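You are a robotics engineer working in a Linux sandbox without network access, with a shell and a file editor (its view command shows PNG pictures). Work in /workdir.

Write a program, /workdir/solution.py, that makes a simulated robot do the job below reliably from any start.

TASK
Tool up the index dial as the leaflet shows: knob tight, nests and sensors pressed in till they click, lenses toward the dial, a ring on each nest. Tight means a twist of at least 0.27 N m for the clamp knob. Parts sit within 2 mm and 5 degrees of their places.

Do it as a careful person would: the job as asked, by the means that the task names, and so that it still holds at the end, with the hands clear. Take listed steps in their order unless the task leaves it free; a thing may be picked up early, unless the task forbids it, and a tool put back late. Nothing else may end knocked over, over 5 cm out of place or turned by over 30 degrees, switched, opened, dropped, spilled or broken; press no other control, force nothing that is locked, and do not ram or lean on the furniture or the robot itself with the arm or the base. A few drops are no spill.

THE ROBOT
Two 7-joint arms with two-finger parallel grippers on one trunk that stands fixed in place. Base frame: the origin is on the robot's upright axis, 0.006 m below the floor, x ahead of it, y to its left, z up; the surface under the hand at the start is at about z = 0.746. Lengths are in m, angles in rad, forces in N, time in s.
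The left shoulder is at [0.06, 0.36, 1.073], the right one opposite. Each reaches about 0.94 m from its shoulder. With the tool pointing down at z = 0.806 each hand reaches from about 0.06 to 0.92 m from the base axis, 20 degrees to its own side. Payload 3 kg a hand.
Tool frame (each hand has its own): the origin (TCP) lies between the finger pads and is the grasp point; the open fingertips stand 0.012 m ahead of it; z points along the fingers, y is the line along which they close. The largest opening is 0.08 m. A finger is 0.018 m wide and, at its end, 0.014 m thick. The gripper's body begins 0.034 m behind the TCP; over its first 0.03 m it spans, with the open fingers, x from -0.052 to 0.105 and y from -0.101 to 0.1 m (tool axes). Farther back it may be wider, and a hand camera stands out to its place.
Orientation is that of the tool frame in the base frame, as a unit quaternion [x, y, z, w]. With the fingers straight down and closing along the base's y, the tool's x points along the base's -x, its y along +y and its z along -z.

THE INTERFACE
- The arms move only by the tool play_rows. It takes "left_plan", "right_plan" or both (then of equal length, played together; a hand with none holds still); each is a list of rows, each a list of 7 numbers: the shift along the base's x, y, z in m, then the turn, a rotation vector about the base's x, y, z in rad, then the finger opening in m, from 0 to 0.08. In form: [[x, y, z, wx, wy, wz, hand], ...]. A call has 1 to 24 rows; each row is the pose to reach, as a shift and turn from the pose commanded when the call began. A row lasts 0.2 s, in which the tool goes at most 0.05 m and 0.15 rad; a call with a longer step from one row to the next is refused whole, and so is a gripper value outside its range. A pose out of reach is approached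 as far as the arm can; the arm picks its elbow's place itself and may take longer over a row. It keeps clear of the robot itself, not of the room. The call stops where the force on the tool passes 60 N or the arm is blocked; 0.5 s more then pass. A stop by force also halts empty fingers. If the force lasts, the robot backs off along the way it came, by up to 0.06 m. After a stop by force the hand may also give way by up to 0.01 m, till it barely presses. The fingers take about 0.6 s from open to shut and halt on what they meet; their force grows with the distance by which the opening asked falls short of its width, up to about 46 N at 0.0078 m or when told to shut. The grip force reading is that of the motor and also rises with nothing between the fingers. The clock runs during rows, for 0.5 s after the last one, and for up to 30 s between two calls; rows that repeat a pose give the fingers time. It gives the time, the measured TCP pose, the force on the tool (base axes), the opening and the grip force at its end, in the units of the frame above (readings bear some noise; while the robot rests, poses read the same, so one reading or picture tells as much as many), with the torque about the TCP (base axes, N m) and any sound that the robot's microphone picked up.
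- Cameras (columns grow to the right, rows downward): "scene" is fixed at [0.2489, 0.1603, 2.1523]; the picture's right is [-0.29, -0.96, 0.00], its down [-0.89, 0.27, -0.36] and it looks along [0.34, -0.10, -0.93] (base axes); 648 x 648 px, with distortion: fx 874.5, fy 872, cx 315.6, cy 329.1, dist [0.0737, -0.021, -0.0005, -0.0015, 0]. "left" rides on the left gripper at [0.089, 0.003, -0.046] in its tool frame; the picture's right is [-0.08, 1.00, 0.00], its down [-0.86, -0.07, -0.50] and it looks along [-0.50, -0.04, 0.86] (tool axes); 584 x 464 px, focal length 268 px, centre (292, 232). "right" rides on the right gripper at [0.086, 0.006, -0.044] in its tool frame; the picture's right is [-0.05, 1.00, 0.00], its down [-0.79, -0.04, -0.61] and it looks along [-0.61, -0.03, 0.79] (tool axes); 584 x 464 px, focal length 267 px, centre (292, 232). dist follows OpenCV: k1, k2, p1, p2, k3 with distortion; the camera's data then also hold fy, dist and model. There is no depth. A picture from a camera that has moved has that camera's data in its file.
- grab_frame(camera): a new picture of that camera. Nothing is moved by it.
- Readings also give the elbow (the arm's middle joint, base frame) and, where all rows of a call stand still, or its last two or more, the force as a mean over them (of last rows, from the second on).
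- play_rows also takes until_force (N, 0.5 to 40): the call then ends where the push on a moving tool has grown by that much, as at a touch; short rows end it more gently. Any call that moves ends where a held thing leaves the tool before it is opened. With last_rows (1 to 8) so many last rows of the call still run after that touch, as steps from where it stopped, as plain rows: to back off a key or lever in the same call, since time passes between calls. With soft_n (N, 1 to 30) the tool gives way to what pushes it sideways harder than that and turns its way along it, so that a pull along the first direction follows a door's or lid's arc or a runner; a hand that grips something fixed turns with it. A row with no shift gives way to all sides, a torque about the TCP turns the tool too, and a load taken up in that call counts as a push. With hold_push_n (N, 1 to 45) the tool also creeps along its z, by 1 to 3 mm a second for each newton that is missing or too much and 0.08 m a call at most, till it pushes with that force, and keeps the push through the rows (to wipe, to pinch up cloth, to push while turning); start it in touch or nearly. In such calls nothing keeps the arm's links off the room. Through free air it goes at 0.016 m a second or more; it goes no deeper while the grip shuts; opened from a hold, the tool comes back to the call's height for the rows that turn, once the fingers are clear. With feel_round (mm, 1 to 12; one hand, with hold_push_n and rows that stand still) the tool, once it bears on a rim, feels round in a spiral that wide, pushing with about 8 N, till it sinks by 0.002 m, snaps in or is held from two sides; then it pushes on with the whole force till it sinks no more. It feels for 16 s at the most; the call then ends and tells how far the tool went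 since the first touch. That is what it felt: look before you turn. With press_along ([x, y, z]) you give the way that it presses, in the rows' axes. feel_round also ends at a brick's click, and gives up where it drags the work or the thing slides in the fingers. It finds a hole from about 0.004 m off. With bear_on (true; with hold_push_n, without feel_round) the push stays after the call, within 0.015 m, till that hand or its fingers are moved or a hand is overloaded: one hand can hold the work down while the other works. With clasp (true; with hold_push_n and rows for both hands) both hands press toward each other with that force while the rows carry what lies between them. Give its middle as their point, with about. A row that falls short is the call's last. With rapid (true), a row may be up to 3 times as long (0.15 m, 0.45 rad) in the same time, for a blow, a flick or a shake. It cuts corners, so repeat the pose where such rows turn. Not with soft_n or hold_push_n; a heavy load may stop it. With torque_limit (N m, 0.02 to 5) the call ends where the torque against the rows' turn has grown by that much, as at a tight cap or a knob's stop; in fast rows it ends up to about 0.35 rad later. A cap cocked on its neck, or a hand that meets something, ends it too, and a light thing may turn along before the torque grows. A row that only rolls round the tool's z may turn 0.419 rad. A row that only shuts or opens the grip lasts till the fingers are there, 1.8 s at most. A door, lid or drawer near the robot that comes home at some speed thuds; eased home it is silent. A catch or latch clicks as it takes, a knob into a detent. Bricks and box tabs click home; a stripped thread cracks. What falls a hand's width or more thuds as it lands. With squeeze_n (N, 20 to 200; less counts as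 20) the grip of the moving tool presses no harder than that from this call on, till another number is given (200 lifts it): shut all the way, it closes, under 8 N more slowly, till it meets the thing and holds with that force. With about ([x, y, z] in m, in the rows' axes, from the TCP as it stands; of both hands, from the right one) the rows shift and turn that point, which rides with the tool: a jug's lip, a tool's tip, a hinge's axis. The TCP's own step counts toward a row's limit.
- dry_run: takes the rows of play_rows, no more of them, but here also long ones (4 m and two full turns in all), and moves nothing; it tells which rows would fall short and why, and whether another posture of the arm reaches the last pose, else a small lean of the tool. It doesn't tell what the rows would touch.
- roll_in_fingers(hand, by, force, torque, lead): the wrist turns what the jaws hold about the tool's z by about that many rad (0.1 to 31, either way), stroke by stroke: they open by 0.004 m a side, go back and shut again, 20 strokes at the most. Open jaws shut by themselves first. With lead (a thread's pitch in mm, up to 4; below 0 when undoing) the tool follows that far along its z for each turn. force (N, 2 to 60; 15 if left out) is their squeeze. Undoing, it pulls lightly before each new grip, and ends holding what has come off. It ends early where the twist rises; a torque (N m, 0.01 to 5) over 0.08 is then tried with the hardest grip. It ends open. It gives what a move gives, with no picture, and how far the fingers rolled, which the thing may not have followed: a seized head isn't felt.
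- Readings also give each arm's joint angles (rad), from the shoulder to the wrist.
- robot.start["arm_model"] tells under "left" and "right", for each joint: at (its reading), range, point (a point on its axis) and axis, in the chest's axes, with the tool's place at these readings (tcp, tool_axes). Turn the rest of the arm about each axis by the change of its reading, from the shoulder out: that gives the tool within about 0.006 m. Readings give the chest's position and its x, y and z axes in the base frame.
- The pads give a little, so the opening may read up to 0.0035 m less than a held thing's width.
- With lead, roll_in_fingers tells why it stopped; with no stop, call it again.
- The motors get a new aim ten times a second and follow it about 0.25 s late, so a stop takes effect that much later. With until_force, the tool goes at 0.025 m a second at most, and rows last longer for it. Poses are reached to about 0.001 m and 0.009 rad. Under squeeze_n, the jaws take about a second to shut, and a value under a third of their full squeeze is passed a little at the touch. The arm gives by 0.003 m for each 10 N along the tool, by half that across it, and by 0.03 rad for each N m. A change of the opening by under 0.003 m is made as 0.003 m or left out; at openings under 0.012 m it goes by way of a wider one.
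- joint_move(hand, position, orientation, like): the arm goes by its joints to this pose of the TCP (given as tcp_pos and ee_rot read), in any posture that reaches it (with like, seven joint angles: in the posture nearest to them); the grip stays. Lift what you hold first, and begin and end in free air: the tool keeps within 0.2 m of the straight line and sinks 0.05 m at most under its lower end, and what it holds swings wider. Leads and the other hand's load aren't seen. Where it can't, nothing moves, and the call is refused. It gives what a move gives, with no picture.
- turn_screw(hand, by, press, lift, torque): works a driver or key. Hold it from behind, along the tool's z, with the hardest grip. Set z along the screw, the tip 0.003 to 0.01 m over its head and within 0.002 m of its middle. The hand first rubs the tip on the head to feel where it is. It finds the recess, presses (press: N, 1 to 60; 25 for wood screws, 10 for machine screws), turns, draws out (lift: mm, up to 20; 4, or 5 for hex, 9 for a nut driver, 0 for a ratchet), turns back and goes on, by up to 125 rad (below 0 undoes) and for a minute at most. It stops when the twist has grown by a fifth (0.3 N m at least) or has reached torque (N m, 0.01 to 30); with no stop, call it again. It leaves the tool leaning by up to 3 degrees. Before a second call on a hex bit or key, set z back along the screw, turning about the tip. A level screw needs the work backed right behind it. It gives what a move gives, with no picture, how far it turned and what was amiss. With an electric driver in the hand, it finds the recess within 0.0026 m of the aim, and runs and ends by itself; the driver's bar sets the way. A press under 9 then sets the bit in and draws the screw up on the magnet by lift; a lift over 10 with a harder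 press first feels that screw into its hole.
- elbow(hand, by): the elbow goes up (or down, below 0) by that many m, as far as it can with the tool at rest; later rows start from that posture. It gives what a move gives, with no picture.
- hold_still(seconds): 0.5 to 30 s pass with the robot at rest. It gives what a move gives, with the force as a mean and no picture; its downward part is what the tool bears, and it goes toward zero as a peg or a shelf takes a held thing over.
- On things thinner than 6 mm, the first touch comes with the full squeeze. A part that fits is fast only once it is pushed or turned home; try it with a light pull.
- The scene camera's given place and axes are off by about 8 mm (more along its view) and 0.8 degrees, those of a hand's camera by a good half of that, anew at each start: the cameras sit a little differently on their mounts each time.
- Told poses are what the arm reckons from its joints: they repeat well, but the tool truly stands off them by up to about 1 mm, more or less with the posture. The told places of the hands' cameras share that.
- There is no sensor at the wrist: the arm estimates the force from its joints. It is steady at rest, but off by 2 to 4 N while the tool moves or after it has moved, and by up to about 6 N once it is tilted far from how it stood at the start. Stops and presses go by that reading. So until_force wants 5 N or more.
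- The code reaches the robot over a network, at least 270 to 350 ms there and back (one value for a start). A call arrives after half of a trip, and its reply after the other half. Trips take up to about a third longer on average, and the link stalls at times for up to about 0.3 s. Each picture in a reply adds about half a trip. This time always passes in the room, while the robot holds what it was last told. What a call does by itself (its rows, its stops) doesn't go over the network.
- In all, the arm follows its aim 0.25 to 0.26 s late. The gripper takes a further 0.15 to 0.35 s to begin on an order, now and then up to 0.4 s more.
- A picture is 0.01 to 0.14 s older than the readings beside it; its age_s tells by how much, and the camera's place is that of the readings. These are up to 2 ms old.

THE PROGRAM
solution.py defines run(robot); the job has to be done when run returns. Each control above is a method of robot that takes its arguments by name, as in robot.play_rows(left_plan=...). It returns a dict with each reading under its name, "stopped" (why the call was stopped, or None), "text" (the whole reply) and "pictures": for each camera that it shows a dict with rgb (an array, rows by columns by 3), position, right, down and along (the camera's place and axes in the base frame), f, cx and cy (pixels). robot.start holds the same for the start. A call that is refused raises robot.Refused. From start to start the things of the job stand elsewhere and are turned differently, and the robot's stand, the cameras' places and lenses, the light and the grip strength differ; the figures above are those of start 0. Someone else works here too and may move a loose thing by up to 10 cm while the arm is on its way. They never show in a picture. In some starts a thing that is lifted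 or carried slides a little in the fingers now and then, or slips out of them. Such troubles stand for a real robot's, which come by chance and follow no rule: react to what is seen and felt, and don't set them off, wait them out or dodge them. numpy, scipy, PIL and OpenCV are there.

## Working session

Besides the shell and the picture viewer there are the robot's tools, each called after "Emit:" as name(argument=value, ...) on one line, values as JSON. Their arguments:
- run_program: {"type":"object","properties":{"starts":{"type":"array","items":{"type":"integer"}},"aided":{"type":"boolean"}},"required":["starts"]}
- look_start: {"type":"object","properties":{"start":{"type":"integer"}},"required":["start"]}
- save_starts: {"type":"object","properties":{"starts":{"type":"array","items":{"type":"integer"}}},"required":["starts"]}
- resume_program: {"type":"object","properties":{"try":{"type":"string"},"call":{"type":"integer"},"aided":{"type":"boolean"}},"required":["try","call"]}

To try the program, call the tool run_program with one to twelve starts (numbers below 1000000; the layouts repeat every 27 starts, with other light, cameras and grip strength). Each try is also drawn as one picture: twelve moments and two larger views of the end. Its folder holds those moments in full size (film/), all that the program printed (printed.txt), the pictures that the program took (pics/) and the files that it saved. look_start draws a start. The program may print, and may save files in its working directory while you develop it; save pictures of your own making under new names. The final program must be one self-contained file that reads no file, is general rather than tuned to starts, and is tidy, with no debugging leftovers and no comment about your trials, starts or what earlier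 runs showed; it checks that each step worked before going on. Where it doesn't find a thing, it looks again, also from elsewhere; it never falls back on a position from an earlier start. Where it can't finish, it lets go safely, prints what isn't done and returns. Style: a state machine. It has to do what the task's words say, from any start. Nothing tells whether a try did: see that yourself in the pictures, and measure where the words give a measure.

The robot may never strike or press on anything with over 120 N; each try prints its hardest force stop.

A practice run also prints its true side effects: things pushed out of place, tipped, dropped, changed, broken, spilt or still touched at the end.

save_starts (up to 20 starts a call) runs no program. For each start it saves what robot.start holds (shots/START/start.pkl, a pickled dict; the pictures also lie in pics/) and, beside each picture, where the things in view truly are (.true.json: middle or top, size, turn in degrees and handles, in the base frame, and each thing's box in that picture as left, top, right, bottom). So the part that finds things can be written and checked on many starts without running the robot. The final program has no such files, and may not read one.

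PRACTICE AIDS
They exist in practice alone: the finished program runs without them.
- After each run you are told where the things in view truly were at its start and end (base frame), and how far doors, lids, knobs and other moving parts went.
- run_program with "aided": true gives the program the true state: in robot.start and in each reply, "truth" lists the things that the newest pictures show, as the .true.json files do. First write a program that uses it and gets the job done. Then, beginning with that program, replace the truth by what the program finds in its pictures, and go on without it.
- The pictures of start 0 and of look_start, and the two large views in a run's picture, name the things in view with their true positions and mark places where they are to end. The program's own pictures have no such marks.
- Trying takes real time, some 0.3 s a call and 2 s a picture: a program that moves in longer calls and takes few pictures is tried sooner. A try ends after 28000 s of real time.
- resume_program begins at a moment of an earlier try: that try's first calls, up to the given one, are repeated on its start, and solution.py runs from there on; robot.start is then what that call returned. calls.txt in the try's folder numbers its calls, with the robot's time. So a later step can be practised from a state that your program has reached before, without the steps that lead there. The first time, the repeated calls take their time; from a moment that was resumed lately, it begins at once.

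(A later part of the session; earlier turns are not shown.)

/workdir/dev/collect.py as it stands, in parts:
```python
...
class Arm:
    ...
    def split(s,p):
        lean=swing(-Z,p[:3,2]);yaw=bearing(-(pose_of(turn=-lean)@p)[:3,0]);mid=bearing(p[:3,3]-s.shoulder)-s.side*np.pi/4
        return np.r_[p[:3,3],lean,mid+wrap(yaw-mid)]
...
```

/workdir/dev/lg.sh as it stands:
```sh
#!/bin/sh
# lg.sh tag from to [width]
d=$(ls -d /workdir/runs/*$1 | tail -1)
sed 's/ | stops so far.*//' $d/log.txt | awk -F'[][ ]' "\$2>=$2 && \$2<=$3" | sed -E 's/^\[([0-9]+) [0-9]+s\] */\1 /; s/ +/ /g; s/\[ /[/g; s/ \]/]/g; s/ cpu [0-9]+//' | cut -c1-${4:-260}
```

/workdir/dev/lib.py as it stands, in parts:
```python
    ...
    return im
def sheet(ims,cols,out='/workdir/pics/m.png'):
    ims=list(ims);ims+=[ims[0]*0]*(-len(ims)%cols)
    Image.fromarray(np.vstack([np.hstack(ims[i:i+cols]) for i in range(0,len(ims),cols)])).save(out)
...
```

Emit:
run_program(starts=[55,57,61,62,63,65,75,77,78,79], aided=true)

```text
start 55: the program ran to its end; ended at 1464 s after 632 calls; force stops 0; side effects: none; picture: runs/016_start55/film.png
truly, at the start (base frame, m): dial plate middle [0.759, 0.204, 0.752], turned 177.0 degrees; pull dowel middle [0.502, 0.026, 0.758], turned -87.0 degrees; pull dowel middle [0.512, -0.045, 0.758], turned 86.0 degrees; thick washer middle [0.622, 0.169, 0.744], turned 113.0 degrees; sample ring middle [0.715, -0.175, 0.759], turned -47.0 degrees; sample ring middle [0.774, -0.178, 0.759], turned -151.0 degrees; sample ring middle [0.711, -0.233, 0.759], turned -48.0 degrees; sample ring middle [0.771, -0.236, 0.759], turned -9.0 degrees; sample ring middle [0.707, -0.291, 0.759], turned 107.0 degrees; sample ring middle [0.767,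 -0.294, 0.759], turned -93.0 degrees; ring sensor middle [0.569, -0.042, 0.751], turned 143.0 degrees; ring sensor middle [0.488, 0.299, 0.747], turned -140.0 degrees; clamp knob middle [0.76, 0.353, 0.754], turned 129.0 degrees; ring nest middle [0.558, 0.005, 0.756], turned 73.0 degrees; ring nest middle [0.876, -0.039, 0.756], turned 113.0 degrees; ring nest middle [0.788, -0.374, 0.756], turned 116.0 degrees
truly, at the end (base frame, m): dial plate middle [0.662, -0.019, 0.816], turned 94.0 degrees; pull dowel middle [0.622, -0.022, 0.812], turned 179.0 degrees; pull dowel middle [0.702, -0.017, 0.812], turned -152.0 degrees; thick washer middle [0.662, -0.019, 0.834], turned 100.0 degrees; sample ring middle [0.723, 0.02, 0.832], turned -102.0 degrees; sample ring middle [0.658, 0.052, 0.832], turned -160.0 degrees; sample ring middle [0.598, 0.013, 0.832], turned 30.0 degrees; sample ring middle [0.603, -0.059, 0.832], turned 5.0 degrees; sample ring middle [0.666, -0.091, 0.832], turned 125.0 degrees; sample ring middle [0.727, -0.052, 0.832], turned -19.0 degrees; ring sensor middle [0.778, 0.026, 0.819], turned -86.0 degrees; ring sensor middle [0.782, -0.05, 0.819], turned -86.0 degrees; clamp knob middle [0.663, -0.018, 0.853], turned 73.0 degrees; ring nest middle [0.722, 0.02, 0.821], turned -20.0 degrees; ring nest middle [0.598, 0.013, 0.821], turned -101.0 degrees; ring nest middle [0.727, -0.052, 0.821], turned -173.0 degrees
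Trouble in "pick": the nest is not where it was
The index dial is tooled up.

start 57: the program ran to its end; ended at 1440 s after 640 calls; force stops 0; side effects: none; picture: runs/016_start57/film.png
truly, at the start (base frame, m): dial plate middle [0.769, 0.296, 0.748], turned -80.0 degrees; pull dowel middle [0.88, 0.435, 0.754], turned 118.0 degrees; pull dowel middle [0.642, 0.227, 0.754], turned 36.0 degrees; thick washer middle [0.541, 0.119, 0.74], turned -136.0 degrees; sample ring middle [0.762, -0.121, 0.755], turned 13.0 degrees; sample ring middle [0.816, -0.146, 0.755], turned -115.0 degrees; sample ring middle [0.738, -0.174, 0.755], turned -145.0 degrees; sample ring middle [0.792, -0.199, 0.755], turned -26.0 degrees; sample ring middle [0.713, -0.226, 0.755], turned 141.0 degrees; sample ring middle [0.768, -0.252, 0.755], turned -115.0 degrees; ring sensor middle [0.865, 0.141, 0.743], turned -7.0 degrees; ring sensor middle [0.644, -0.024, 0.753], turned 83.0 degrees; clamp knob middle [0.505, 0.187, 0.75], turned -41.0 degrees; ring nest middle [0.701, -0.338, 0.753], turned -22.0 degrees; ring nest middle [0.706, -0.052, 0.753], turned 173.0 degrees; ring nest middle [0.863, 0.051, 0.753], turned 22.0 degrees
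truly, at the end (base frame, m): dial plate middle [0.669, 0.048, 0.812], turned -90.0 degrees; pull dowel middle [0.628, 0.048, 0.808], turned -41.0 degrees; pull dowel middle [0.708, 0.048, 0.808], turned 76.0 degrees; thick washer middle [0.668, 0.049, 0.83], turned -110.0 degrees; sample ring middle [0.73, 0.084, 0.828], turned -32.0 degrees; sample ring middle [0.606, 0.084, 0.828], turned -58.0 degrees; sample ring middle [0.668, 0.12, 0.828], turned -87.0 degrees; sample ring middle [0.668, -0.024, 0.828], turned -13.0 degrees; sample ring middle [0.607, 0.012, 0.828], turned 178.0 degrees; sample ring middle [0.731, 0.013, 0.828], turned -52.0 degrees; ring sensor middle [0.787, 0.086, 0.815], turned -90.0 degrees; ring sensor middle [0.787, 0.01, 0.815], turned -90.0 degrees; clamp knob middle [0.668, 0.047, 0.849], turned -106.0 degrees; ring nest middle [0.669, -0.024, 0.817], turned 12.0 degrees; ring nest middle [0.731, 0.012, 0.817], turned 139.0 degrees; ring nest middle [0.668, 0.12, 0.817], turned -92.0 degrees
The index dial is tooled up.

start 61: the program ran to its end; ended at 1515 s after 652 calls; force stops 0; side effects: none; picture: runs/016_start61/film.png
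truly, at the start (base frame, m): dial plate middle [0.541, 0.146, 0.75], turned -103.0 degrees; pull dowel middle [0.281, 0.288, 0.756], turned -67.0 degrees; pull dowel middle [0.306, -0.055, 0.756], turned 175.0 degrees; thick washer middle [0.397, 0.331, 0.741], turned -45.0 degrees; sample ring middle [0.534, -0.229, 0.756], turned -53.0 degrees; sample ring middle [0.594, -0.226, 0.756], turned 74.0 degrees; sample ring middle [0.538, -0.287, 0.756], turned 89.0 degrees; sample ring middle [0.598, -0.284, 0.756], turned -87.0 degrees; sample ring middle [0.541, -0.345, 0.756], turned -87.0 degrees; sample ring middle [0.601, -0.342, 0.756], turned -42.0 degrees; ring sensor middle [0.561, -0.152, 0.755], turned -92.0 degrees; ring sensor middle [0.392, 0.031, 0.745], turned 12.0 degrees; clamp knob middle [0.504, 0.304, 0.751], turned 56.0 degrees; ring nest middle [0.479, -0.487, 0.754], turned -57.0 degrees; ring nest middle [0.392, -0.264, 0.761], turned -14.0 degrees; ring nest middle [0.34, -0.196, 0.754], turned 139.0 degrees
truly, at the end (base frame, m): dial plate middle [0.463, -0.079, 0.814], turned -86.0 degrees; pull dowel middle [0.503, -0.077, 0.81], turned -61.0 degrees; pull dowel middle [0.423, -0.082, 0.81], turned 58.0 degrees; thick washer middle [0.463, -0.079, 0.831], turned -91.0 degrees; sample ring middle [0.403, -0.119, 0.829], turned 57.0 degrees; sample ring middle [0.468, -0.151, 0.829], turned 62.0 degrees; sample ring middle [0.527, -0.111, 0.829], turned 50.0 degrees; sample ring middle [0.523, -0.039, 0.829], turned -70.0 degrees; sample ring middle [0.459, -0.008, 0.829], turned -50.0 degrees; sample ring middle [0.399, -0.048, 0.829], turned 35.0 degrees; ring sensor middle [0.579, -0.034, 0.817], turned -86.0 degrees; ring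 sensor middle [0.584, -0.11, 0.817], turned -86.0 degrees; clamp knob middle [0.465, -0.079, 0.85], turned 22.0 degrees; ring nest middle [0.459, -0.007, 0.819], turned 9.0 degrees; ring nest middle [0.403, -0.119, 0.819], turned -13.0 degrees; ring nest middle [0.399, -0.047, 0.819], turned -127.0 degrees
The index dial is tooled up.

start 62: the program ran to its end; ended at 1350 s after 564 calls; force stops 1, the hardest at 60 N; side effects: none; picture: runs/016_start62/film.png
truly, at the start (base frame, m): dial plate middle [0.68, 0.233, 0.749], turned -28.0 degrees; pull dowel middle [0.446, 0.306, 0.755], turned -76.0 degrees; pull dowel middle [0.624, 0.421, 0.755], turned -55.0 degrees; thick washer middle [0.684, 0.446, 0.741], turned 16.0 degrees; sample ring middle [0.708, -0.079, 0.756], turned -15.0 degrees; sample ring middle [0.768, -0.069, 0.756], turned 56.0 degrees; sample ring middle [0.718, -0.136, 0.756], turned -81.0 degrees; sample ring middle [0.777, -0.126, 0.756], turned -1.0 degrees; sample ring middle [0.727, -0.193, 0.756], turned 69.0 degrees; sample ring middle [0.786, -0.183, 0.756], turned 35.0 degrees; ring sensor middle [0.458, 0.366, 0.744], turned 99.0 degrees; ring sensor middle [0.541, 0.022, 0.744], turned 178.0 degrees; clamp knob middle [0.548, 0.453, 0.751], turned 79.0 degrees; ring nest middle [0.601, -0.381, 0.754], turned 24.0 degrees; ring nest middle [0.757, -0.354, 0.754], turned -48.0 degrees; ring nest middle [0.468, -0.169, 0.754], turned -130.0 degrees
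truly, at the end (base frame, m): dial plate middle [0.629, 0.045, 0.813], turned -89.0 degrees; pull dowel middle [0.668, 0.046, 0.809], turned -169.0 degrees; pull dowel middle [0.589, 0.044, 0.809], turned -30.0 degrees; thick washer middle [0.628, 0.046, 0.831], turned -4.0 degrees; sample ring middle [0.628, 0.116, 0.829], turned -17.0 degrees; sample ring middle [0.69, 0.081, 0.829], turned -22.0 degrees; sample ring middle [0.566, 0.08, 0.829], turned -27.0 degrees; sample ring middle [0.567, 0.008, 0.829], turned 2.0 degrees; sample ring middle [0.629, -0.027, 0.829], turned 92.0 degrees; sample ring middle [0.691, 0.009, 0.829], turned 94.0 degrees; ring sensor middle [0.747, 0.009, 0.816], turned -89.0 degrees; ring sensor middle [0.746, 0.085, 0.816], turned -89.0 degrees; clamp knob middle [0.63, 0.045, 0.85], turned -1.0 degrees; ring nest middle [0.692, 0.01, 0.818], turned 85.0 degrees; ring nest middle [0.63, -0.027, 0.818], turned -13.0 degrees; ring nest middle [0.566, 0.08, 0.818], turned -111.0 degrees
The index dial is tooled up.

start 63: the program ran to its end; ended at 1537 s after 648 calls; force stops 0; side effects: none; picture: runs/016_start63/film.png
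truly, at the start (base frame, m): dial plate middle [0.564, 0.212, 0.756], turned 94.0 degrees; pull dowel middle [0.349, 0.324, 0.762], turned 6.0 degrees; pull dowel middle [0.441, -0.014, 0.762], turned -42.0 degrees; thick washer middle [0.444, 0.419, 0.747], turned -176.0 degrees; sample ring middle [0.575, -0.125, 0.762], turned -146.0 degrees; sample ring middle [0.635, -0.121, 0.762], turned -46.0 degrees; sample ring middle [0.579, -0.183, 0.762], turned 27.0 degrees; sample ring middle [0.638, -0.179, 0.762], turned 116.0 degrees; sample ring middle [0.582, -0.241, 0.762], turned -48.0 degrees; sample ring middle [0.642, -0.237, 0.762], turned -110.0 degrees; ring sensor middle [0.366, -0.142, 0.751], turned 50.0 degrees; ring sensor middle [0.617, -0.049, 0.761], turned 19.0 degrees; clamp knob middle [0.426, 0.35, 0.757], turned 100.0 degrees; ring nest middle [0.488, -0.136, 0.76], turned -8.0 degrees; ring nest middle [0.442, -0.363, 0.76], turned -114.0 degrees; ring nest middle [0.571, -0.374, 0.76], turned -14.0 degrees
truly, at the end (base frame, m): dial plate middle [0.519, -0.011, 0.82], turned 96.0 degrees; pull dowel middle [0.479, -0.015, 0.816], turned 6.0 degrees; pull dowel middle [0.558, -0.006, 0.816], turned -29.0 degrees; thick washer middle [0.518, -0.011, 0.837], turned 71.0 degrees; sample ring middle [0.584, -0.039, 0.835], turned -100.0 degrees; sample ring middle [0.511, 0.061, 0.835], turned -103.0 degrees; sample ring middle [0.576, 0.032, 0.835], turned 26.0 degrees; sample ring middle [0.453, 0.019, 0.835], turned 173.0 degrees; sample ring middle [0.461, -0.053, 0.835], turned -36.0 degrees; sample ring middle [0.526, -0.082, 0.835], turned -85.0 degrees; ring sensor middle [0.632, 0.04, 0.823], turned -84.0 degrees; ring sensor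 middle [0.64, -0.035, 0.823], turned -83.0 degrees; clamp knob middle [0.52, -0.01, 0.856], turned 43.0 degrees; ring nest middle [0.453, 0.019, 0.825], turned -63.0 degrees; ring nest middle [0.526, -0.082, 0.825], turned -143.0 degrees; ring nest middle [0.584, -0.04, 0.825], turned 57.0 degrees
The index dial is tooled up.

start 65: the program ran to its end; ended at 1555 s after 670 calls; force stops 0; side effects: none; picture: runs/016_start65/film.png
truly, at the start (base frame, m): dial plate middle [0.742, 0.143, 0.75], turned -2.0 degrees; pull dowel middle [0.53, 0.129, 0.756], turned -134.0 degrees; pull dowel middle [0.592, 0.008, 0.756], turned -124.0 degrees; thick washer middle [0.672, 0.366, 0.741], turned 14.0 degrees; sample ring middle [0.771, -0.218, 0.756], turned -82.0 degrees; sample ring middle [0.83, -0.21, 0.756], turned -82.0 degrees; sample ring middle [0.778, -0.276, 0.756], turned 69.0 degrees; sample ring middle [0.838, -0.268, 0.756], turned -82.0 degrees; sample ring middle [0.786, -0.333, 0.756], turned -150.0 degrees; sample ring middle [0.845, -0.325, 0.756], turned 88.0 degrees; ring sensor middle [0.572, 0.361, 0.745], turned -174.0 degrees; ring sensor middle [0.865, -0.015, 0.745], turned -24.0 degrees; clamp knob middle [0.777, 0.349, 0.751], turned -102.0 degrees; ring nest middle [0.581, -0.075, 0.754], turned -15.0 degrees; ring nest middle [0.592, -0.156, 0.754], turned 35.0 degrees; ring nest middle [0.852, -0.448, 0.754], turned 105.0 degrees
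truly, at the end (base frame, m): dial plate middle [0.701, -0.062, 0.814], turned -86.0 degrees; pull dowel middle [0.661, -0.065, 0.81], turned 160.0 degrees; pull dowel middle [0.741, -0.059, 0.81], turned -64.0 degrees; thick washer middle [0.701, -0.061, 0.831], turned 8.0 degrees; sample ring middle [0.761, -0.022, 0.829], turned -158.0 degrees; sample ring middle [0.697, 0.01, 0.829], turned -104.0 degrees; sample ring middle [0.636, -0.03, 0.829], turned 145.0 degrees; sample ring middle [0.641, -0.102, 0.829], turned -70.0 degrees; sample ring middle [0.706, -0.133, 0.829], turned -133.0 degrees; sample ring middle [0.766, -0.094, 0.829], turned 162.0 degrees; ring sensor middle [0.816, -0.015, 0.817], turned -86.0 degrees; ring sensor middle [0.822, -0.091, 0.817], turned -85.0 degrees; clamp knob middle [0.7, -0.062, 0.85], turned 173.0 degrees; ring nest middle [0.697, 0.01, 0.819], turned 178.0 degrees; ring nest middle [0.761, -0.022, 0.819], turned 31.0 degrees; ring nest middle [0.766, -0.094, 0.819], turned 167.0 degrees
Trouble in "pick": the sensor is not where it was
The index dial is tooled up.

start 75: the program ran to its end; ended at 1566 s after 720 calls; force stops 0; side effects: none; picture: runs/016_start75/film.png
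truly, at the start (base frame, m): dial plate middle [0.673, 0.153, 0.743], turned -163.0 degrees; pull dowel middle [0.5, -0.03, 0.749], turned 11.0 degrees; pull dowel middle [0.802, 0.338, 0.749], turned -26.0 degrees; thick washer middle [0.485, 0.08, 0.735], turned 65.0 degrees; sample ring middle [0.725, -0.261, 0.75], turned -158.0 degrees; sample ring middle [0.785, -0.257, 0.75], turned 117.0 degrees; sample ring middle [0.73, -0.319, 0.75], turned -142.0 degrees; sample ring middle [0.79, -0.315, 0.75], turned 174.0 degrees; sample ring middle [0.734, -0.377, 0.75], turned 95.0 degrees; sample ring middle [0.794, -0.372, 0.75], turned -24.0 degrees; ring sensor middle [0.565, -0.17, 0.738], turned -171.0 degrees; ring sensor middle [0.518, 0.289, 0.738], turned -27.0 degrees; clamp knob middle [0.666, 0.32, 0.745], turned 76.0 degrees; ring nest middle [0.694, -0.466, 0.748], turned 110.0 degrees; ring nest middle [0.844, -0.041, 0.748], turned 24.0 degrees; ring nest middle [0.726, -0.193, 0.748], turned -90.0 degrees
truly, at the end (base frame, m): dial plate middle [0.651, -0.091, 0.807], turned 94.0 degrees; pull dowel middle [0.691, -0.089, 0.803], turned 55.0 degrees; pull dowel middle [0.611, -0.093, 0.803], turned 2.0 degrees; thick washer middle [0.65, -0.091, 0.825], turned 69.0 degrees; sample ring middle [0.711, -0.051, 0.823], turned 140.0 degrees; sample ring middle [0.646, -0.019, 0.823], turned 150.0 degrees; sample ring middle [0.587, -0.059, 0.823], turned -73.0 degrees; sample ring middle [0.591, -0.13, 0.823], turned -176.0 degrees; sample ring middle [0.655, -0.163, 0.823], turned 111.0 degrees; sample ring middle [0.715, -0.123, 0.823], turned 62.0 degrees; ring sensor middle [0.767, -0.046, 0.81], turned -86.0 degrees; ring sensor middle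 [0.771, -0.121, 0.81], turned -86.0 degrees; clamp knob middle [0.652, -0.09, 0.844], turned 24.0 degrees; ring nest middle [0.587, -0.059, 0.812], turned 179.0 degrees; ring nest middle [0.656, -0.163, 0.812], turned 118.0 degrees; ring nest middle [0.711, -0.051, 0.812], turned -137.0 degrees
Trouble in "pick": the nest is not where it was
The index dial is tooled up.

start 77: the program ran to its end; ended at 1542 s after 693 calls; force stops 1, the hardest at 60 N; side effects: none; picture: runs/016_start77/film.png
truly, at the start (base frame, m): dial plate middle [0.567, 0.219, 0.746], turned 14.0 degrees; pull dowel middle [0.466, 0.087, 0.752], turned -83.0 degrees; pull dowel middle [0.551, 0.371, 0.752], turned -74.0 degrees; thick washer middle [0.452, 0.291, 0.738], turned -93.0 degrees; sample ring middle [0.463, -0.215, 0.753], turned -79.0 degrees; sample ring middle [0.522, -0.204, 0.753], turned 39.0 degrees; sample ring middle [0.474, -0.272, 0.753], turned -56.0 degrees; sample ring middle [0.533, -0.261, 0.753], turned 103.0 degrees; sample ring middle [0.485, -0.329, 0.753], turned -69.0 degrees; sample ring middle [0.544, -0.318, 0.753], turned 162.0 degrees; ring sensor middle [0.584, 0.055, 0.741], turned 46.0 degrees; ring sensor middle [0.455, 0.047, 0.746], turned -96.0 degrees; clamp knob middle [0.463, 0.415, 0.748], turned 88.0 degrees; ring nest middle [0.423, -0.134, 0.751], turned -147.0 degrees; ring nest middle [0.611, -0.234, 0.751], turned 165.0 degrees; ring nest middle [0.605, -0.349, 0.751], turned -138.0 degrees
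truly, at the end (base frame, m): dial plate middle [0.45, -0.044, 0.81], turned -97.0 degrees; pull dowel middle [0.49, -0.048, 0.806], turned -141.0 degrees; pull dowel middle [0.41, -0.039, 0.806], turned -57.0 degrees; thick washer middle [0.45, -0.044, 0.828], turned -78.0 degrees; sample ring middle [0.459, 0.028, 0.826], turned -119.0 degrees; sample ring middle [0.516, -0.015, 0.826], turned 141.0 degrees; sample ring middle [0.393, -0.001, 0.826], turned -3.0 degrees; sample ring middle [0.384, -0.072, 0.826], turned 83.0 degrees; sample ring middle [0.442, -0.115, 0.826], turned -114.0 degrees; sample ring middle [0.507, -0.087, 0.826], turned 120.0 degrees; ring sensor middle [0.572, -0.018, 0.813], turned -96.0 degrees; ring sensor middle [0.564, -0.094, 0.813], turned -96.0 degrees; clamp knob middle [0.452, -0.043, 0.847], turned 12.0 degrees; ring nest middle [0.516, -0.015, 0.815], turned -141.0 degrees; ring nest middle [0.458, 0.028, 0.815], turned -173.0 degrees; ring nest middle [0.392, -0.001, 0.815], turned -88.0 degrees
Trouble in "look_at_load": a pose is out of the reach of the right arm
The index dial is tooled up.

start 78: the program ran to its end; ended at 1767 s after 817 calls; force stops 2, the hardest at 70 N; side effects: none; picture: runs/016_start78/film.png
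truly, at the start (base frame, m): dial plate middle [0.575, 0.196, 0.752], turned -119.0 degrees; pull dowel middle [0.47, 0.369, 0.758], turned -151.0 degrees; pull dowel middle [0.312, -0.094, 0.758], turned 34.0 degrees; thick washer middle [0.544, 0.442, 0.743], turned -113.0 degrees; sample ring middle [0.492, -0.229, 0.758], turned 94.0 degrees; sample ring middle [0.552, -0.237, 0.758], turned -145.0 degrees; sample ring middle [0.484, -0.287, 0.758], turned 77.0 degrees; sample ring middle [0.544, -0.294, 0.758], turned 178.0 degrees; sample ring middle [0.477, -0.344, 0.758], turned -98.0 degrees; sample ring middle [0.536, -0.352, 0.758], turned -150.0 degrees; ring sensor middle [0.471, 0.034, 0.757], turned 86.0 degrees; ring sensor middle [0.637, 0.004, 0.747], turned -143.0 degrees; clamp knob middle [0.402, 0.369, 0.753], turned -92.0 degrees; ring nest middle [0.27, -0.224, 0.756], turned -88.0 degrees; ring nest middle [0.508, -0.168, 0.756], turned 8.0 degrees; ring nest middle [0.322, -0.395, 0.756], turned -49.0 degrees
truly, at the end (base frame, m): dial plate middle [0.449, -0.034, 0.816], turned -96.0 degrees; pull dowel middle [0.409, -0.03, 0.812], turned -161.0 degrees; pull dowel middle [0.488, -0.038, 0.812], turned 175.0 degrees; thick washer middle [0.448, -0.034, 0.833], turned -137.0 degrees; sample ring middle [0.383, -0.064, 0.831], turned 15.0 degrees; sample ring middle [0.442, -0.105, 0.831], turned -137.0 degrees; sample ring middle [0.507, -0.075, 0.831], turned 140.0 degrees; sample ring middle [0.455, 0.038, 0.831], turned -39.0 degrees; ring sensor middle [0.562, -0.084, 0.819], turned -96.0 degrees; ring sensor middle [0.57, -0.008, 0.819], turned -96.0 degrees; clamp knob middle [0.447, -0.034, 0.852], turned -166.0 degrees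; ring nest middle [0.456, 0.038, 0.821], turned -95.0 degrees; ring nest middle [0.383, -0.063, 0.821], turned -12.0 degrees; ring nest middle [0.39, 0.008, 0.821], turned -35.0 degrees; ring nest middle [0.441, -0.105, 0.821], turned -103.0 degrees; ring nest middle [0.514, -0.004, 0.821], turned 71.0 degrees
Trouble in "pick": the sensor is not where it was
Trouble in "pick": the right arm was stopped in row 1 (right hand): the force on the tool passed its limit at 60 N (the readings are from after the stop); the commanded pose is now the measured one
Trouble in "pick": the right arm was stopped in row 1 (right hand): the force on the tool passed its limit at 70 N (the readings are from after the stop); the commanded pose is now the measured one
Trouble in "pick": there is no clear way for the right arm
Trouble in "pick": there is no clear way for the right arm
The index dial is tooled up.

start 79: the program ran to its end; ended at 1382 s after 626 calls; force stops 0; side effects: none; picture: runs/016_start79/film.png
truly, at the start (base frame, m): dial plate middle [0.56, 0.215, 0.756], turned -73.0 degrees; pull dowel middle [0.344, 0.353, 0.762], turned -16.0 degrees; pull dowel middle [0.453, 0.386, 0.762], turned -154.0 degrees; thick washer middle [0.653, 0.435, 0.747], turned 66.0 degrees; sample ring middle [0.521, -0.155, 0.762], turned -112.0 degrees; sample ring middle [0.579, -0.139, 0.762], turned -173.0 degrees; sample ring middle [0.536, -0.211, 0.762], turned -74.0 degrees; sample ring middle [0.594, -0.194, 0.762], turned -153.0 degrees; sample ring middle [0.552, -0.266, 0.762], turned -74.0 degrees; sample ring middle [0.61, -0.25, 0.762], turned 32.0 degrees; ring sensor middle [0.582, 0.056, 0.761], turned -161.0 degrees; ring sensor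 middle [0.394, 0.393, 0.751], turned 39.0 degrees; clamp knob middle [0.581, 0.405, 0.757], turned -179.0 degrees; ring nest middle [0.366, 0.086, 0.76], turned -6.0 degrees; ring nest middle [0.783, -0.155, 0.76], turned -155.0 degrees; ring nest middle [0.324, -0.119, 0.76], turned -37.0 degrees
truly, at the end (base frame, m): dial plate middle [0.488, 0.005, 0.82], turned -92.0 degrees; pull dowel middle [0.448, 0.007, 0.816], turned -31.0 degrees; pull dowel middle [0.528, 0.004, 0.816], turned -164.0 degrees; thick washer middle [0.488, 0.006, 0.837], turned 38.0 degrees; sample ring middle [0.49, 0.077, 0.835], turned -110.0 degrees; sample ring middle [0.552, 0.039, 0.836], turned 110.0 degrees; sample ring middle [0.427, 0.044, 0.835], turned -25.0 degrees; sample ring middle [0.425, -0.029, 0.836], turned 166.0 degrees; sample ring middle [0.486, -0.067, 0.836], turned -62.0 degrees; sample ring middle [0.549, -0.032, 0.836], turned 87.0 degrees; ring sensor middle [0.607, 0.039, 0.823], turned -92.0 degrees; ring sensor middle [0.605, -0.037, 0.823], turned -92.0 degrees; clamp knob middle [0.488, 0.006, 0.856], turned 95.0 degrees; ring nest middle [0.49, 0.077, 0.825], turned -37.0 degrees; ring nest middle [0.425, -0.029, 0.825], turned -149.0 degrees; ring nest middle [0.427, 0.043, 0.825], turned -1.0 degrees
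The index dial is tooled up.
```

View /workdir/runs/016_start78/film.png

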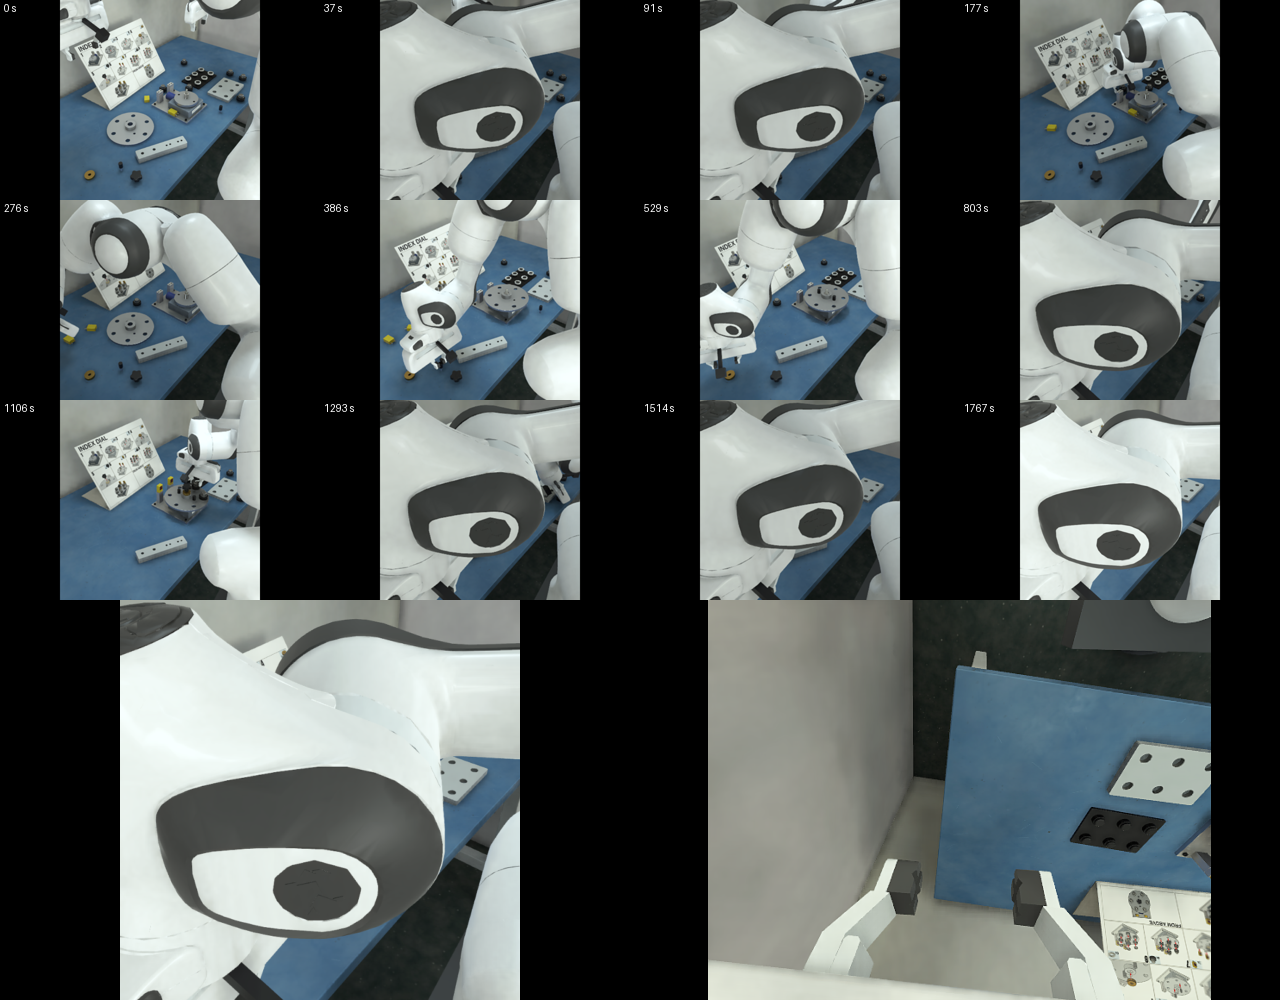

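```bash
cd /workdir; cp solution.py data/sol_016.py; for s in 55 57 61 62 63 65 75 77 78 79; do echo "--- $s"; dev/lg.sh 016_start$s 0 9999 170 | grep -E ">>|TROUBLE|== (line_up|drag|look_at|resume|press [ns])" | grep -v "sound: snap$" | grep -v roll_in; done
```

```text
--- 55
55 == look_at_load nest
126 == resume dial plate
292 >> play_rows heard: snap
332 >> play_rows heard: snap
356 >> play_rows heard: snap
368 !! TROUBLE Trouble('the nest is not where it was')
399 >> play_rows heard: snap
422 >> play_rows heard: snap
439 == look_at_load nest
446 >> play_rows heard: snap
465 >> play_rows heard: snap
485 >> play_rows heard: snap
--- 57
315 >> play_rows heard: snap
360 >> play_rows heard: snap
385 >> play_rows heard: snap
409 >> play_rows heard: snap
433 >> play_rows heard: snap
456 >> play_rows heard: snap
480 >> play_rows heard: snap
502 >> play_rows heard: snap
--- 61
109 == look_at_load sensor
217 == look_at_load dowel
227 == look_at_load dowel
236 == look_at_load dowel
348 >> play_rows heard: snap
383 >> play_rows heard: snap
399 >> play_rows heard: snap
421 >> play_rows heard: snap
445 >> play_rows heard: snap
464 >> play_rows heard: snap
482 >> play_rows heard: snap
506 >> play_rows heard: snap
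--- 62
140 >> play_rows stopped in row 2 (right hand): the force on the tool passed its limit at 60 N (the readings are from after the stop); the commanded pose is now the measu
278 >> play_rows heard: snap
315 >> play_rows heard: snap
338 >> play_rows heard: snap
356 >> play_rows heard: snap
372 >> play_rows heard: snap
392 >> play_rows heard: snap
410 >> play_rows heard: snap
427 >> play_rows heard: snap
--- 63
289 >> play_rows heard: snap
351 >> play_rows heard: snap
377 >> play_rows heard: snap
401 >> play_rows heard: snap
426 >> play_rows heard: snap
450 >> play_rows heard: snap
473 >> play_rows heard: snap
496 >> play_rows heard: snap
--- 65
53 == drag sensor
104 == resume dial plate
112 == resume dial plate
243 !! TROUBLE Trouble('the sensor is not where it was')
295 >> play_rows heard: snap
314 == look_at_load sensor
367 >> play_rows heard: snap
392 >> play_rows heard: snap
420 >> play_rows heard: snap
446 >> play_rows heard: snap
469 >> play_rows heard: snap
492 >> play_rows heard: snap
516 >> play_rows heard: snap
--- 75
72 == look_at_load nest
297 >> play_rows heard: snap
337 >> play_rows heard: snap
360 >> play_rows heard: snap
384 >> play_rows heard: snap
394 !! TROUBLE Trouble('the nest is not where it was')
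473 == look_at_load nest
491 >> play_rows heard: snap
512 >> play_rows heard: snap
535 >> play_rows heard: snap
559 >> play_rows heard: snap
--- 77
55 == look_at_load sensor
58 >> play_rows right hand out of reach, approached as far as the arm can: row 4 (row 4: the arm would meet the other arm; short by 0.005 m and 0.0 rad)
59 >> play_rows right hand out of reach, approached as far as the arm can: row 1 (row 1: the arm would meet the other arm; short by 0.005 m and 0.0 rad)
59 !! TROUBLE OutOfReach('a pose is out of the reach of the right arm')
61 == look_at_load sensor
63 >> play_rows right hand out of reach, approached as far as the arm can: row 1 (row 1: the arm would meet the other arm; short by 0.004 m and 0.0 rad)
89 == look_at_load sensor
228 >> play_rows stopped in row 1 (left hand): the force on the tool passed its limit at 60 N (the readings are from after the stop); the commanded pose is now the measur
360 >> play_rows heard: snap
398 >> play_rows heard: snap
426 >> play_rows heard: snap
447 >> play_rows heard: snap
467 >> play_rows heard: snap
483 == look_at_load nest
494 >> play_rows heard: snap
514 >> play_rows heard: snap
536 >> play_rows heard: snap
--- 78
89 == look_at_load sensor
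132 == resume dial plate
139 == resume dial plate
347 >> play_rows heard: snap
361 !! TROUBLE Trouble('the sensor is not where it was')
406 == look_at_load sensor
420 >> play_rows heard: snap
446 >> play_rows heard: snap
469 >> play_rows heard: snap
495 >> play_rows heard: snap
512 == look_at_load nest
522 >> play_rows heard: snap
533 >> play_rows stopped in row 1 (right hand): the force on the tool passed its limit at 60 N (the readings are from after the stop); the commanded pose is now the measu
533 !! TROUBLE Trouble('the right arm was stopped in row 1 (right hand): the force on the tool passed its limit at 60 N (the readings are from after the stop); the comman
568 == look_at_load nest
575 >> play_rows heard: snap
586 >> play_rows stopped in row 1 (right hand): the force on the tool passed its limit at 70 N (the readings are from after the stop); the commanded pose is now the measu
586 !! TROUBLE Trouble('the right arm was stopped in row 1 (right hand): the force on the tool passed its limit at 70 N (the readings are from after the stop); the comman
611 !! TROUBLE Trouble('there is no clear way for the right arm')
632 !! TROUBLE Trouble('there is no clear way for the right arm')
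666 >> play_rows heard: snap
--- 79
55 == look_at_load sensor
63 == look_at_load sensor
276 == look_at_load sensor
286 >> play_rows heard: snap
327 >> play_rows heard: snap
352 >> play_rows heard: snap
376 >> play_rows heard: snap
406 >> play_rows heard: snap
433 >> play_rows heard: snap
456 >> play_rows heard: snap
479 >> play_rows heard: snap
```

```bash
cd /workdir/dev; cat > endv.py <<'E'
"""endv.py runprefix -> pics/m.png : the last pictures of each try"""
import sys,glob,cv2,numpy as np
from PIL import Image
ims=[]
for d in sorted(glob.glob(f'/workdir/runs/{sys.argv[1]}*'),key=lambda d:int(d.split('start')[-1])):
    fs=sorted(glob.glob(d+'/pics/*.png'))
    for f in (fs[-4],fs[-3])[:int(sys.argv[2]) if len(sys.argv)>2 else 1]:
        im=np.array(Image.open(f).convert('RGB'))[72:392,132:452].copy();cv2.putText(im,d.split('start')[-1],(3,18),0,.6,(255,255,0),2);ims.append(im)
c=4 if len(ims) not in(5,10) else 5;ims+=[ims[0]*0]*(-len(ims)%c)
Image.fromarray(np.vstack([np.hstack(ims[i:i+c]) for i in range(0,len(ims),c)])).save('/workdir/pics/m.png')
E
ls ../runs/016_start78/pics | tail -3; python endv.py 016; cd ..; dev/lg.sh 016_start78 524 536 230;dev/lg.sh 016_start78 555 660 230 | grep -v "elbow\|is_seated\|base_sh"; echo; dev/lg.sh 016_start62 133 142 330; echo;  dev/lg.sh 016_start77 215 232 400
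```

```text
869_right.png
871_right.json
871_right.png
525 == check nest
526 base_shift dial plate v[110] share 0.61 col 0.96 moved [-0.2 0.1 0.3] [0. 0. -0.] est-true [-0.5 0.3 0.2] tilt 0.0/0
526 is_seated nest v[110] share 0.54 col 0.94 moved [0.3 -0.2 -0.2] [-0.1 0. -0.] 
526 is_seated nest v[110] share 0.48 col 0.96 moved [0.2 -1.2 -1.5] [0.5 0.4 0.] 
526 is_seated nest v[110] share 0.30 col 0.82 moved [0.3 -0.4 -0.5] [0.7 0.1 -0.] 
526 == choose
526 nest at [322.3 -394.4 756.] tilt 0: right insert w22 c0.6 tcp [-1.2 2. 37.2] lean 15,15 open 42 to [454.8 37.9 802.9]
526 == pick nest
529 confirm_part nest v[111] share 0.49 col 0.98 moved [-0.5 -0.3 0.] [0. -0. -0.] est-true [-0.2 0.3 0.] tilt 0.0/0
531 feel_to False lag [-0.2 -0.2 0.2] F [0.2 -0.2 -0.1] gap 41.8
532 confirm_part nest v[112] share 0.51 col 0.98 moved [-0.1 0. 0.1] [0. 0. 0.] est-true [-0.2 0.3 0.2] tilt 0.0/0
533 >> play_rows stopped in row 1 (right hand): the force on the tool passed its limit at 60 N (the readings are from after the stop); the commanded pose is now the measured one
533 !! TROUBLE Trouble('the right arm was stopped in row 1 (right hand): the force on the tool passed its limit at 60 N (the readings are from after the stop); the commanded pose is now the measured one')
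533 == recover nest
555 stock 24 z 0.7389
555 == choose
555 nest at [270.5 -223.6 755.5] tilt 0: right insert w22 c0.6 tcp [-4.5 0. 36.3] lean 30,30 open 42 to [454.8 37.9 802.9]
555 == pick nest
559 confirm_part nest v[117] share 0.59 col 0.96 moved [0.2 0.3 -0.] [-0. 0.1 -0.] est-true [0.7 0.7 -0.6] tilt 0.1/0
561 feel_to False lag [-0.4 0. 0.3] F [0.5 1.3 0.4] gap 41.5
562 confirm_part nest v[118] share 0.52 col 0.95 moved [0.8 0.1 -0.1] [-0. 0. -0.] est-true [1.5 0.8 -0.7] tilt 0.1/0
563 grip lag [-0.4 0.1 0.3] F [0.9 0.9 0.4] gap 19.4
564 feel_to False lag [-0.1 0.3 -0.3] F [0.6 -1.3 0.1] gap 19.4
565 == insert nest
568 refit_load nest v[119] share 0.12 col 0.48 moved [-0.7 -0.7 0.1] [0.1 -0.1 0.] est-true [4.9 6.9 -0.6] tilt 0.2/0
568 load best 0.48 off plan [8. 7.3] est-true [0.1 0.9 -1.6] tilt 7.1/0
568 == look_at_load nest
569 refit_load nest v[120] share 0.48 col 0.84 moved [-0.4 -0.2 -0.1] [0.2 -0.2 -0.] est-true [-0.4 0.7 -1.7] tilt 6.8/0
569 load best 0.62 off plan [8.6 1.3] est-true [-0.5 0.4 0.] tilt 1.1/0
569 == choose nest
569 nest at [448.5 30.4 841.] tilt 1: right insert w21 c0.0 tcp [-12.7 0.1 36.2] lean -,29 open 0 to [454.8 37.9 802.9]
569 == insert nest
571 refit_load nest v[121] share 0.60 col 0.93 moved [-0.1 0.4 0.] [0.1 -0.1 0.] est-true [-0.4 -0.2 -0.4] tilt 0.1/1
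571 load best 0.72 off plan [0.4 0.1] est-true [-0.4 -0.2 -0.4] tilt 0.1/1
573 feel_to True rel [0.3 0.6 1.8] lag [0.4 0.2 0.] F [-0.5 0.6 0.] gap 19.4
575 >> play_rows heard: snap
576 push_down rel [0.9 0.4 0.4] lag [0.9 0.2 0.] F [3.8 2.3 -2.2] gap 19.4 40.4(2,2,9) 39.4(6,2,16) 39.4(4,2,-2)
578 == check nest
579 == choose
579 nest at [321.1 -394.6 755.7] tilt 0: right insert w22 c0.6 tcp [-2. -1.2 37.2] lean 15,15 open 42 to [389.7 7.4 802.9]
579 == pick nest
582 confirm_part nest v[123] share 0.51 col 0.97 moved [-0.1 0.2 0.1] [0. 0. -0.] est-true [-0. 0.5 -0.2] tilt 0.0/0
584 feel_to False lag [0.2 -0.3 -0.] F [-0.7 1.6 -0.2] gap 42.2
585 confirm_part nest v[124] share 0.52 col 0.98 moved [0. -0. 0.2] [-0. 0. -0.] est-true [0. 0.5 0.] tilt 0.0/0
586 >> play_rows stopped in row 1 (right hand): the force on the tool passed its limit at 70 N (the readings are from after the stop); the commanded pose is now the measured one
586 !! TROUBLE Trouble('the right arm was stopped in row 1 (right hand): the force on the tool passed its limit at 70 N (the readings are from after the stop); the commanded pose is now the measured one')
586 == recover nest
590 == search nest
609 stock 24 z 0.7389
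609 == choose
609 nest at [320.5 -394.7 755.9] tilt 0: right insert w22 c0.6 tcp [-2.3 0. 37.2] lean 15,15 open 42 to [389.7 7.4 802.9]
609 == pick nest
611 !! TROUBLE Trouble('there is no clear way for the right arm')
611 == recover nest
613 == search nest
631 stock 24 z 0.7389
631 == choose
631 nest at [320.5 -394.7 755.6] tilt 0: right insert w22 c0.6 tcp [-0. -2.3 37.2] lean 15,15 open 42 to [389.7 7.4 802.9]
631 == pick nest
632 !! TROUBLE Trouble('there is no clear way for the right arm')
632 == recover nest
634 == search nest
649 stock 24 z 0.7389
649 == choose
649 nest at [320.5 -394.6 755.6] tilt 0: right insert w22 c0.6 tcp [-2.3 0. 37.2] lean 15,15 open 42 to [389.7 7.4 802.9]
649 == pick nest
652 confirm_part nest v[137] share 0.55 col 0.96 moved [0.2 -0.4 0.2] [0. 0. 0.] est-true [-0.3 -0. -0.2] tilt 0.0/0
654 feel_to False lag [0.2 -0. 0.] F [0.5 0.2 0.7] gap 42.2
655 confirm_part nest v[138] share 0.51 col 0.92 moved [-0. 0.1 0.5] [0. 0. -0.] est-true [-0.3 0.1 0.3] tilt 0.1/0
656 grip lag [0.1 -0.1 1.3] F [0.3 0.3 6.2] gap 19.7
657 feel_to False lag [0.5 0.5 0.4] F [-0.4 -0.1 -0.8] gap 19.7
658 == insert nest

140 >> play_rows stopped in row 2 (right hand): the force on the tool passed its limit at 60 N (the readings are from after the stop); the commanded pose is now the measured one

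216 feel_to True rel [0.1 0.6 12.9] lag [0.6 -0.2 0.] F [1.2 0.1 -5.8] gap 12.9
228 >> play_rows stopped in row 1 (left hand): the force on the tool passed its limit at 60 N (the readings are from after the stop); the commanded pose is now the measured one
```

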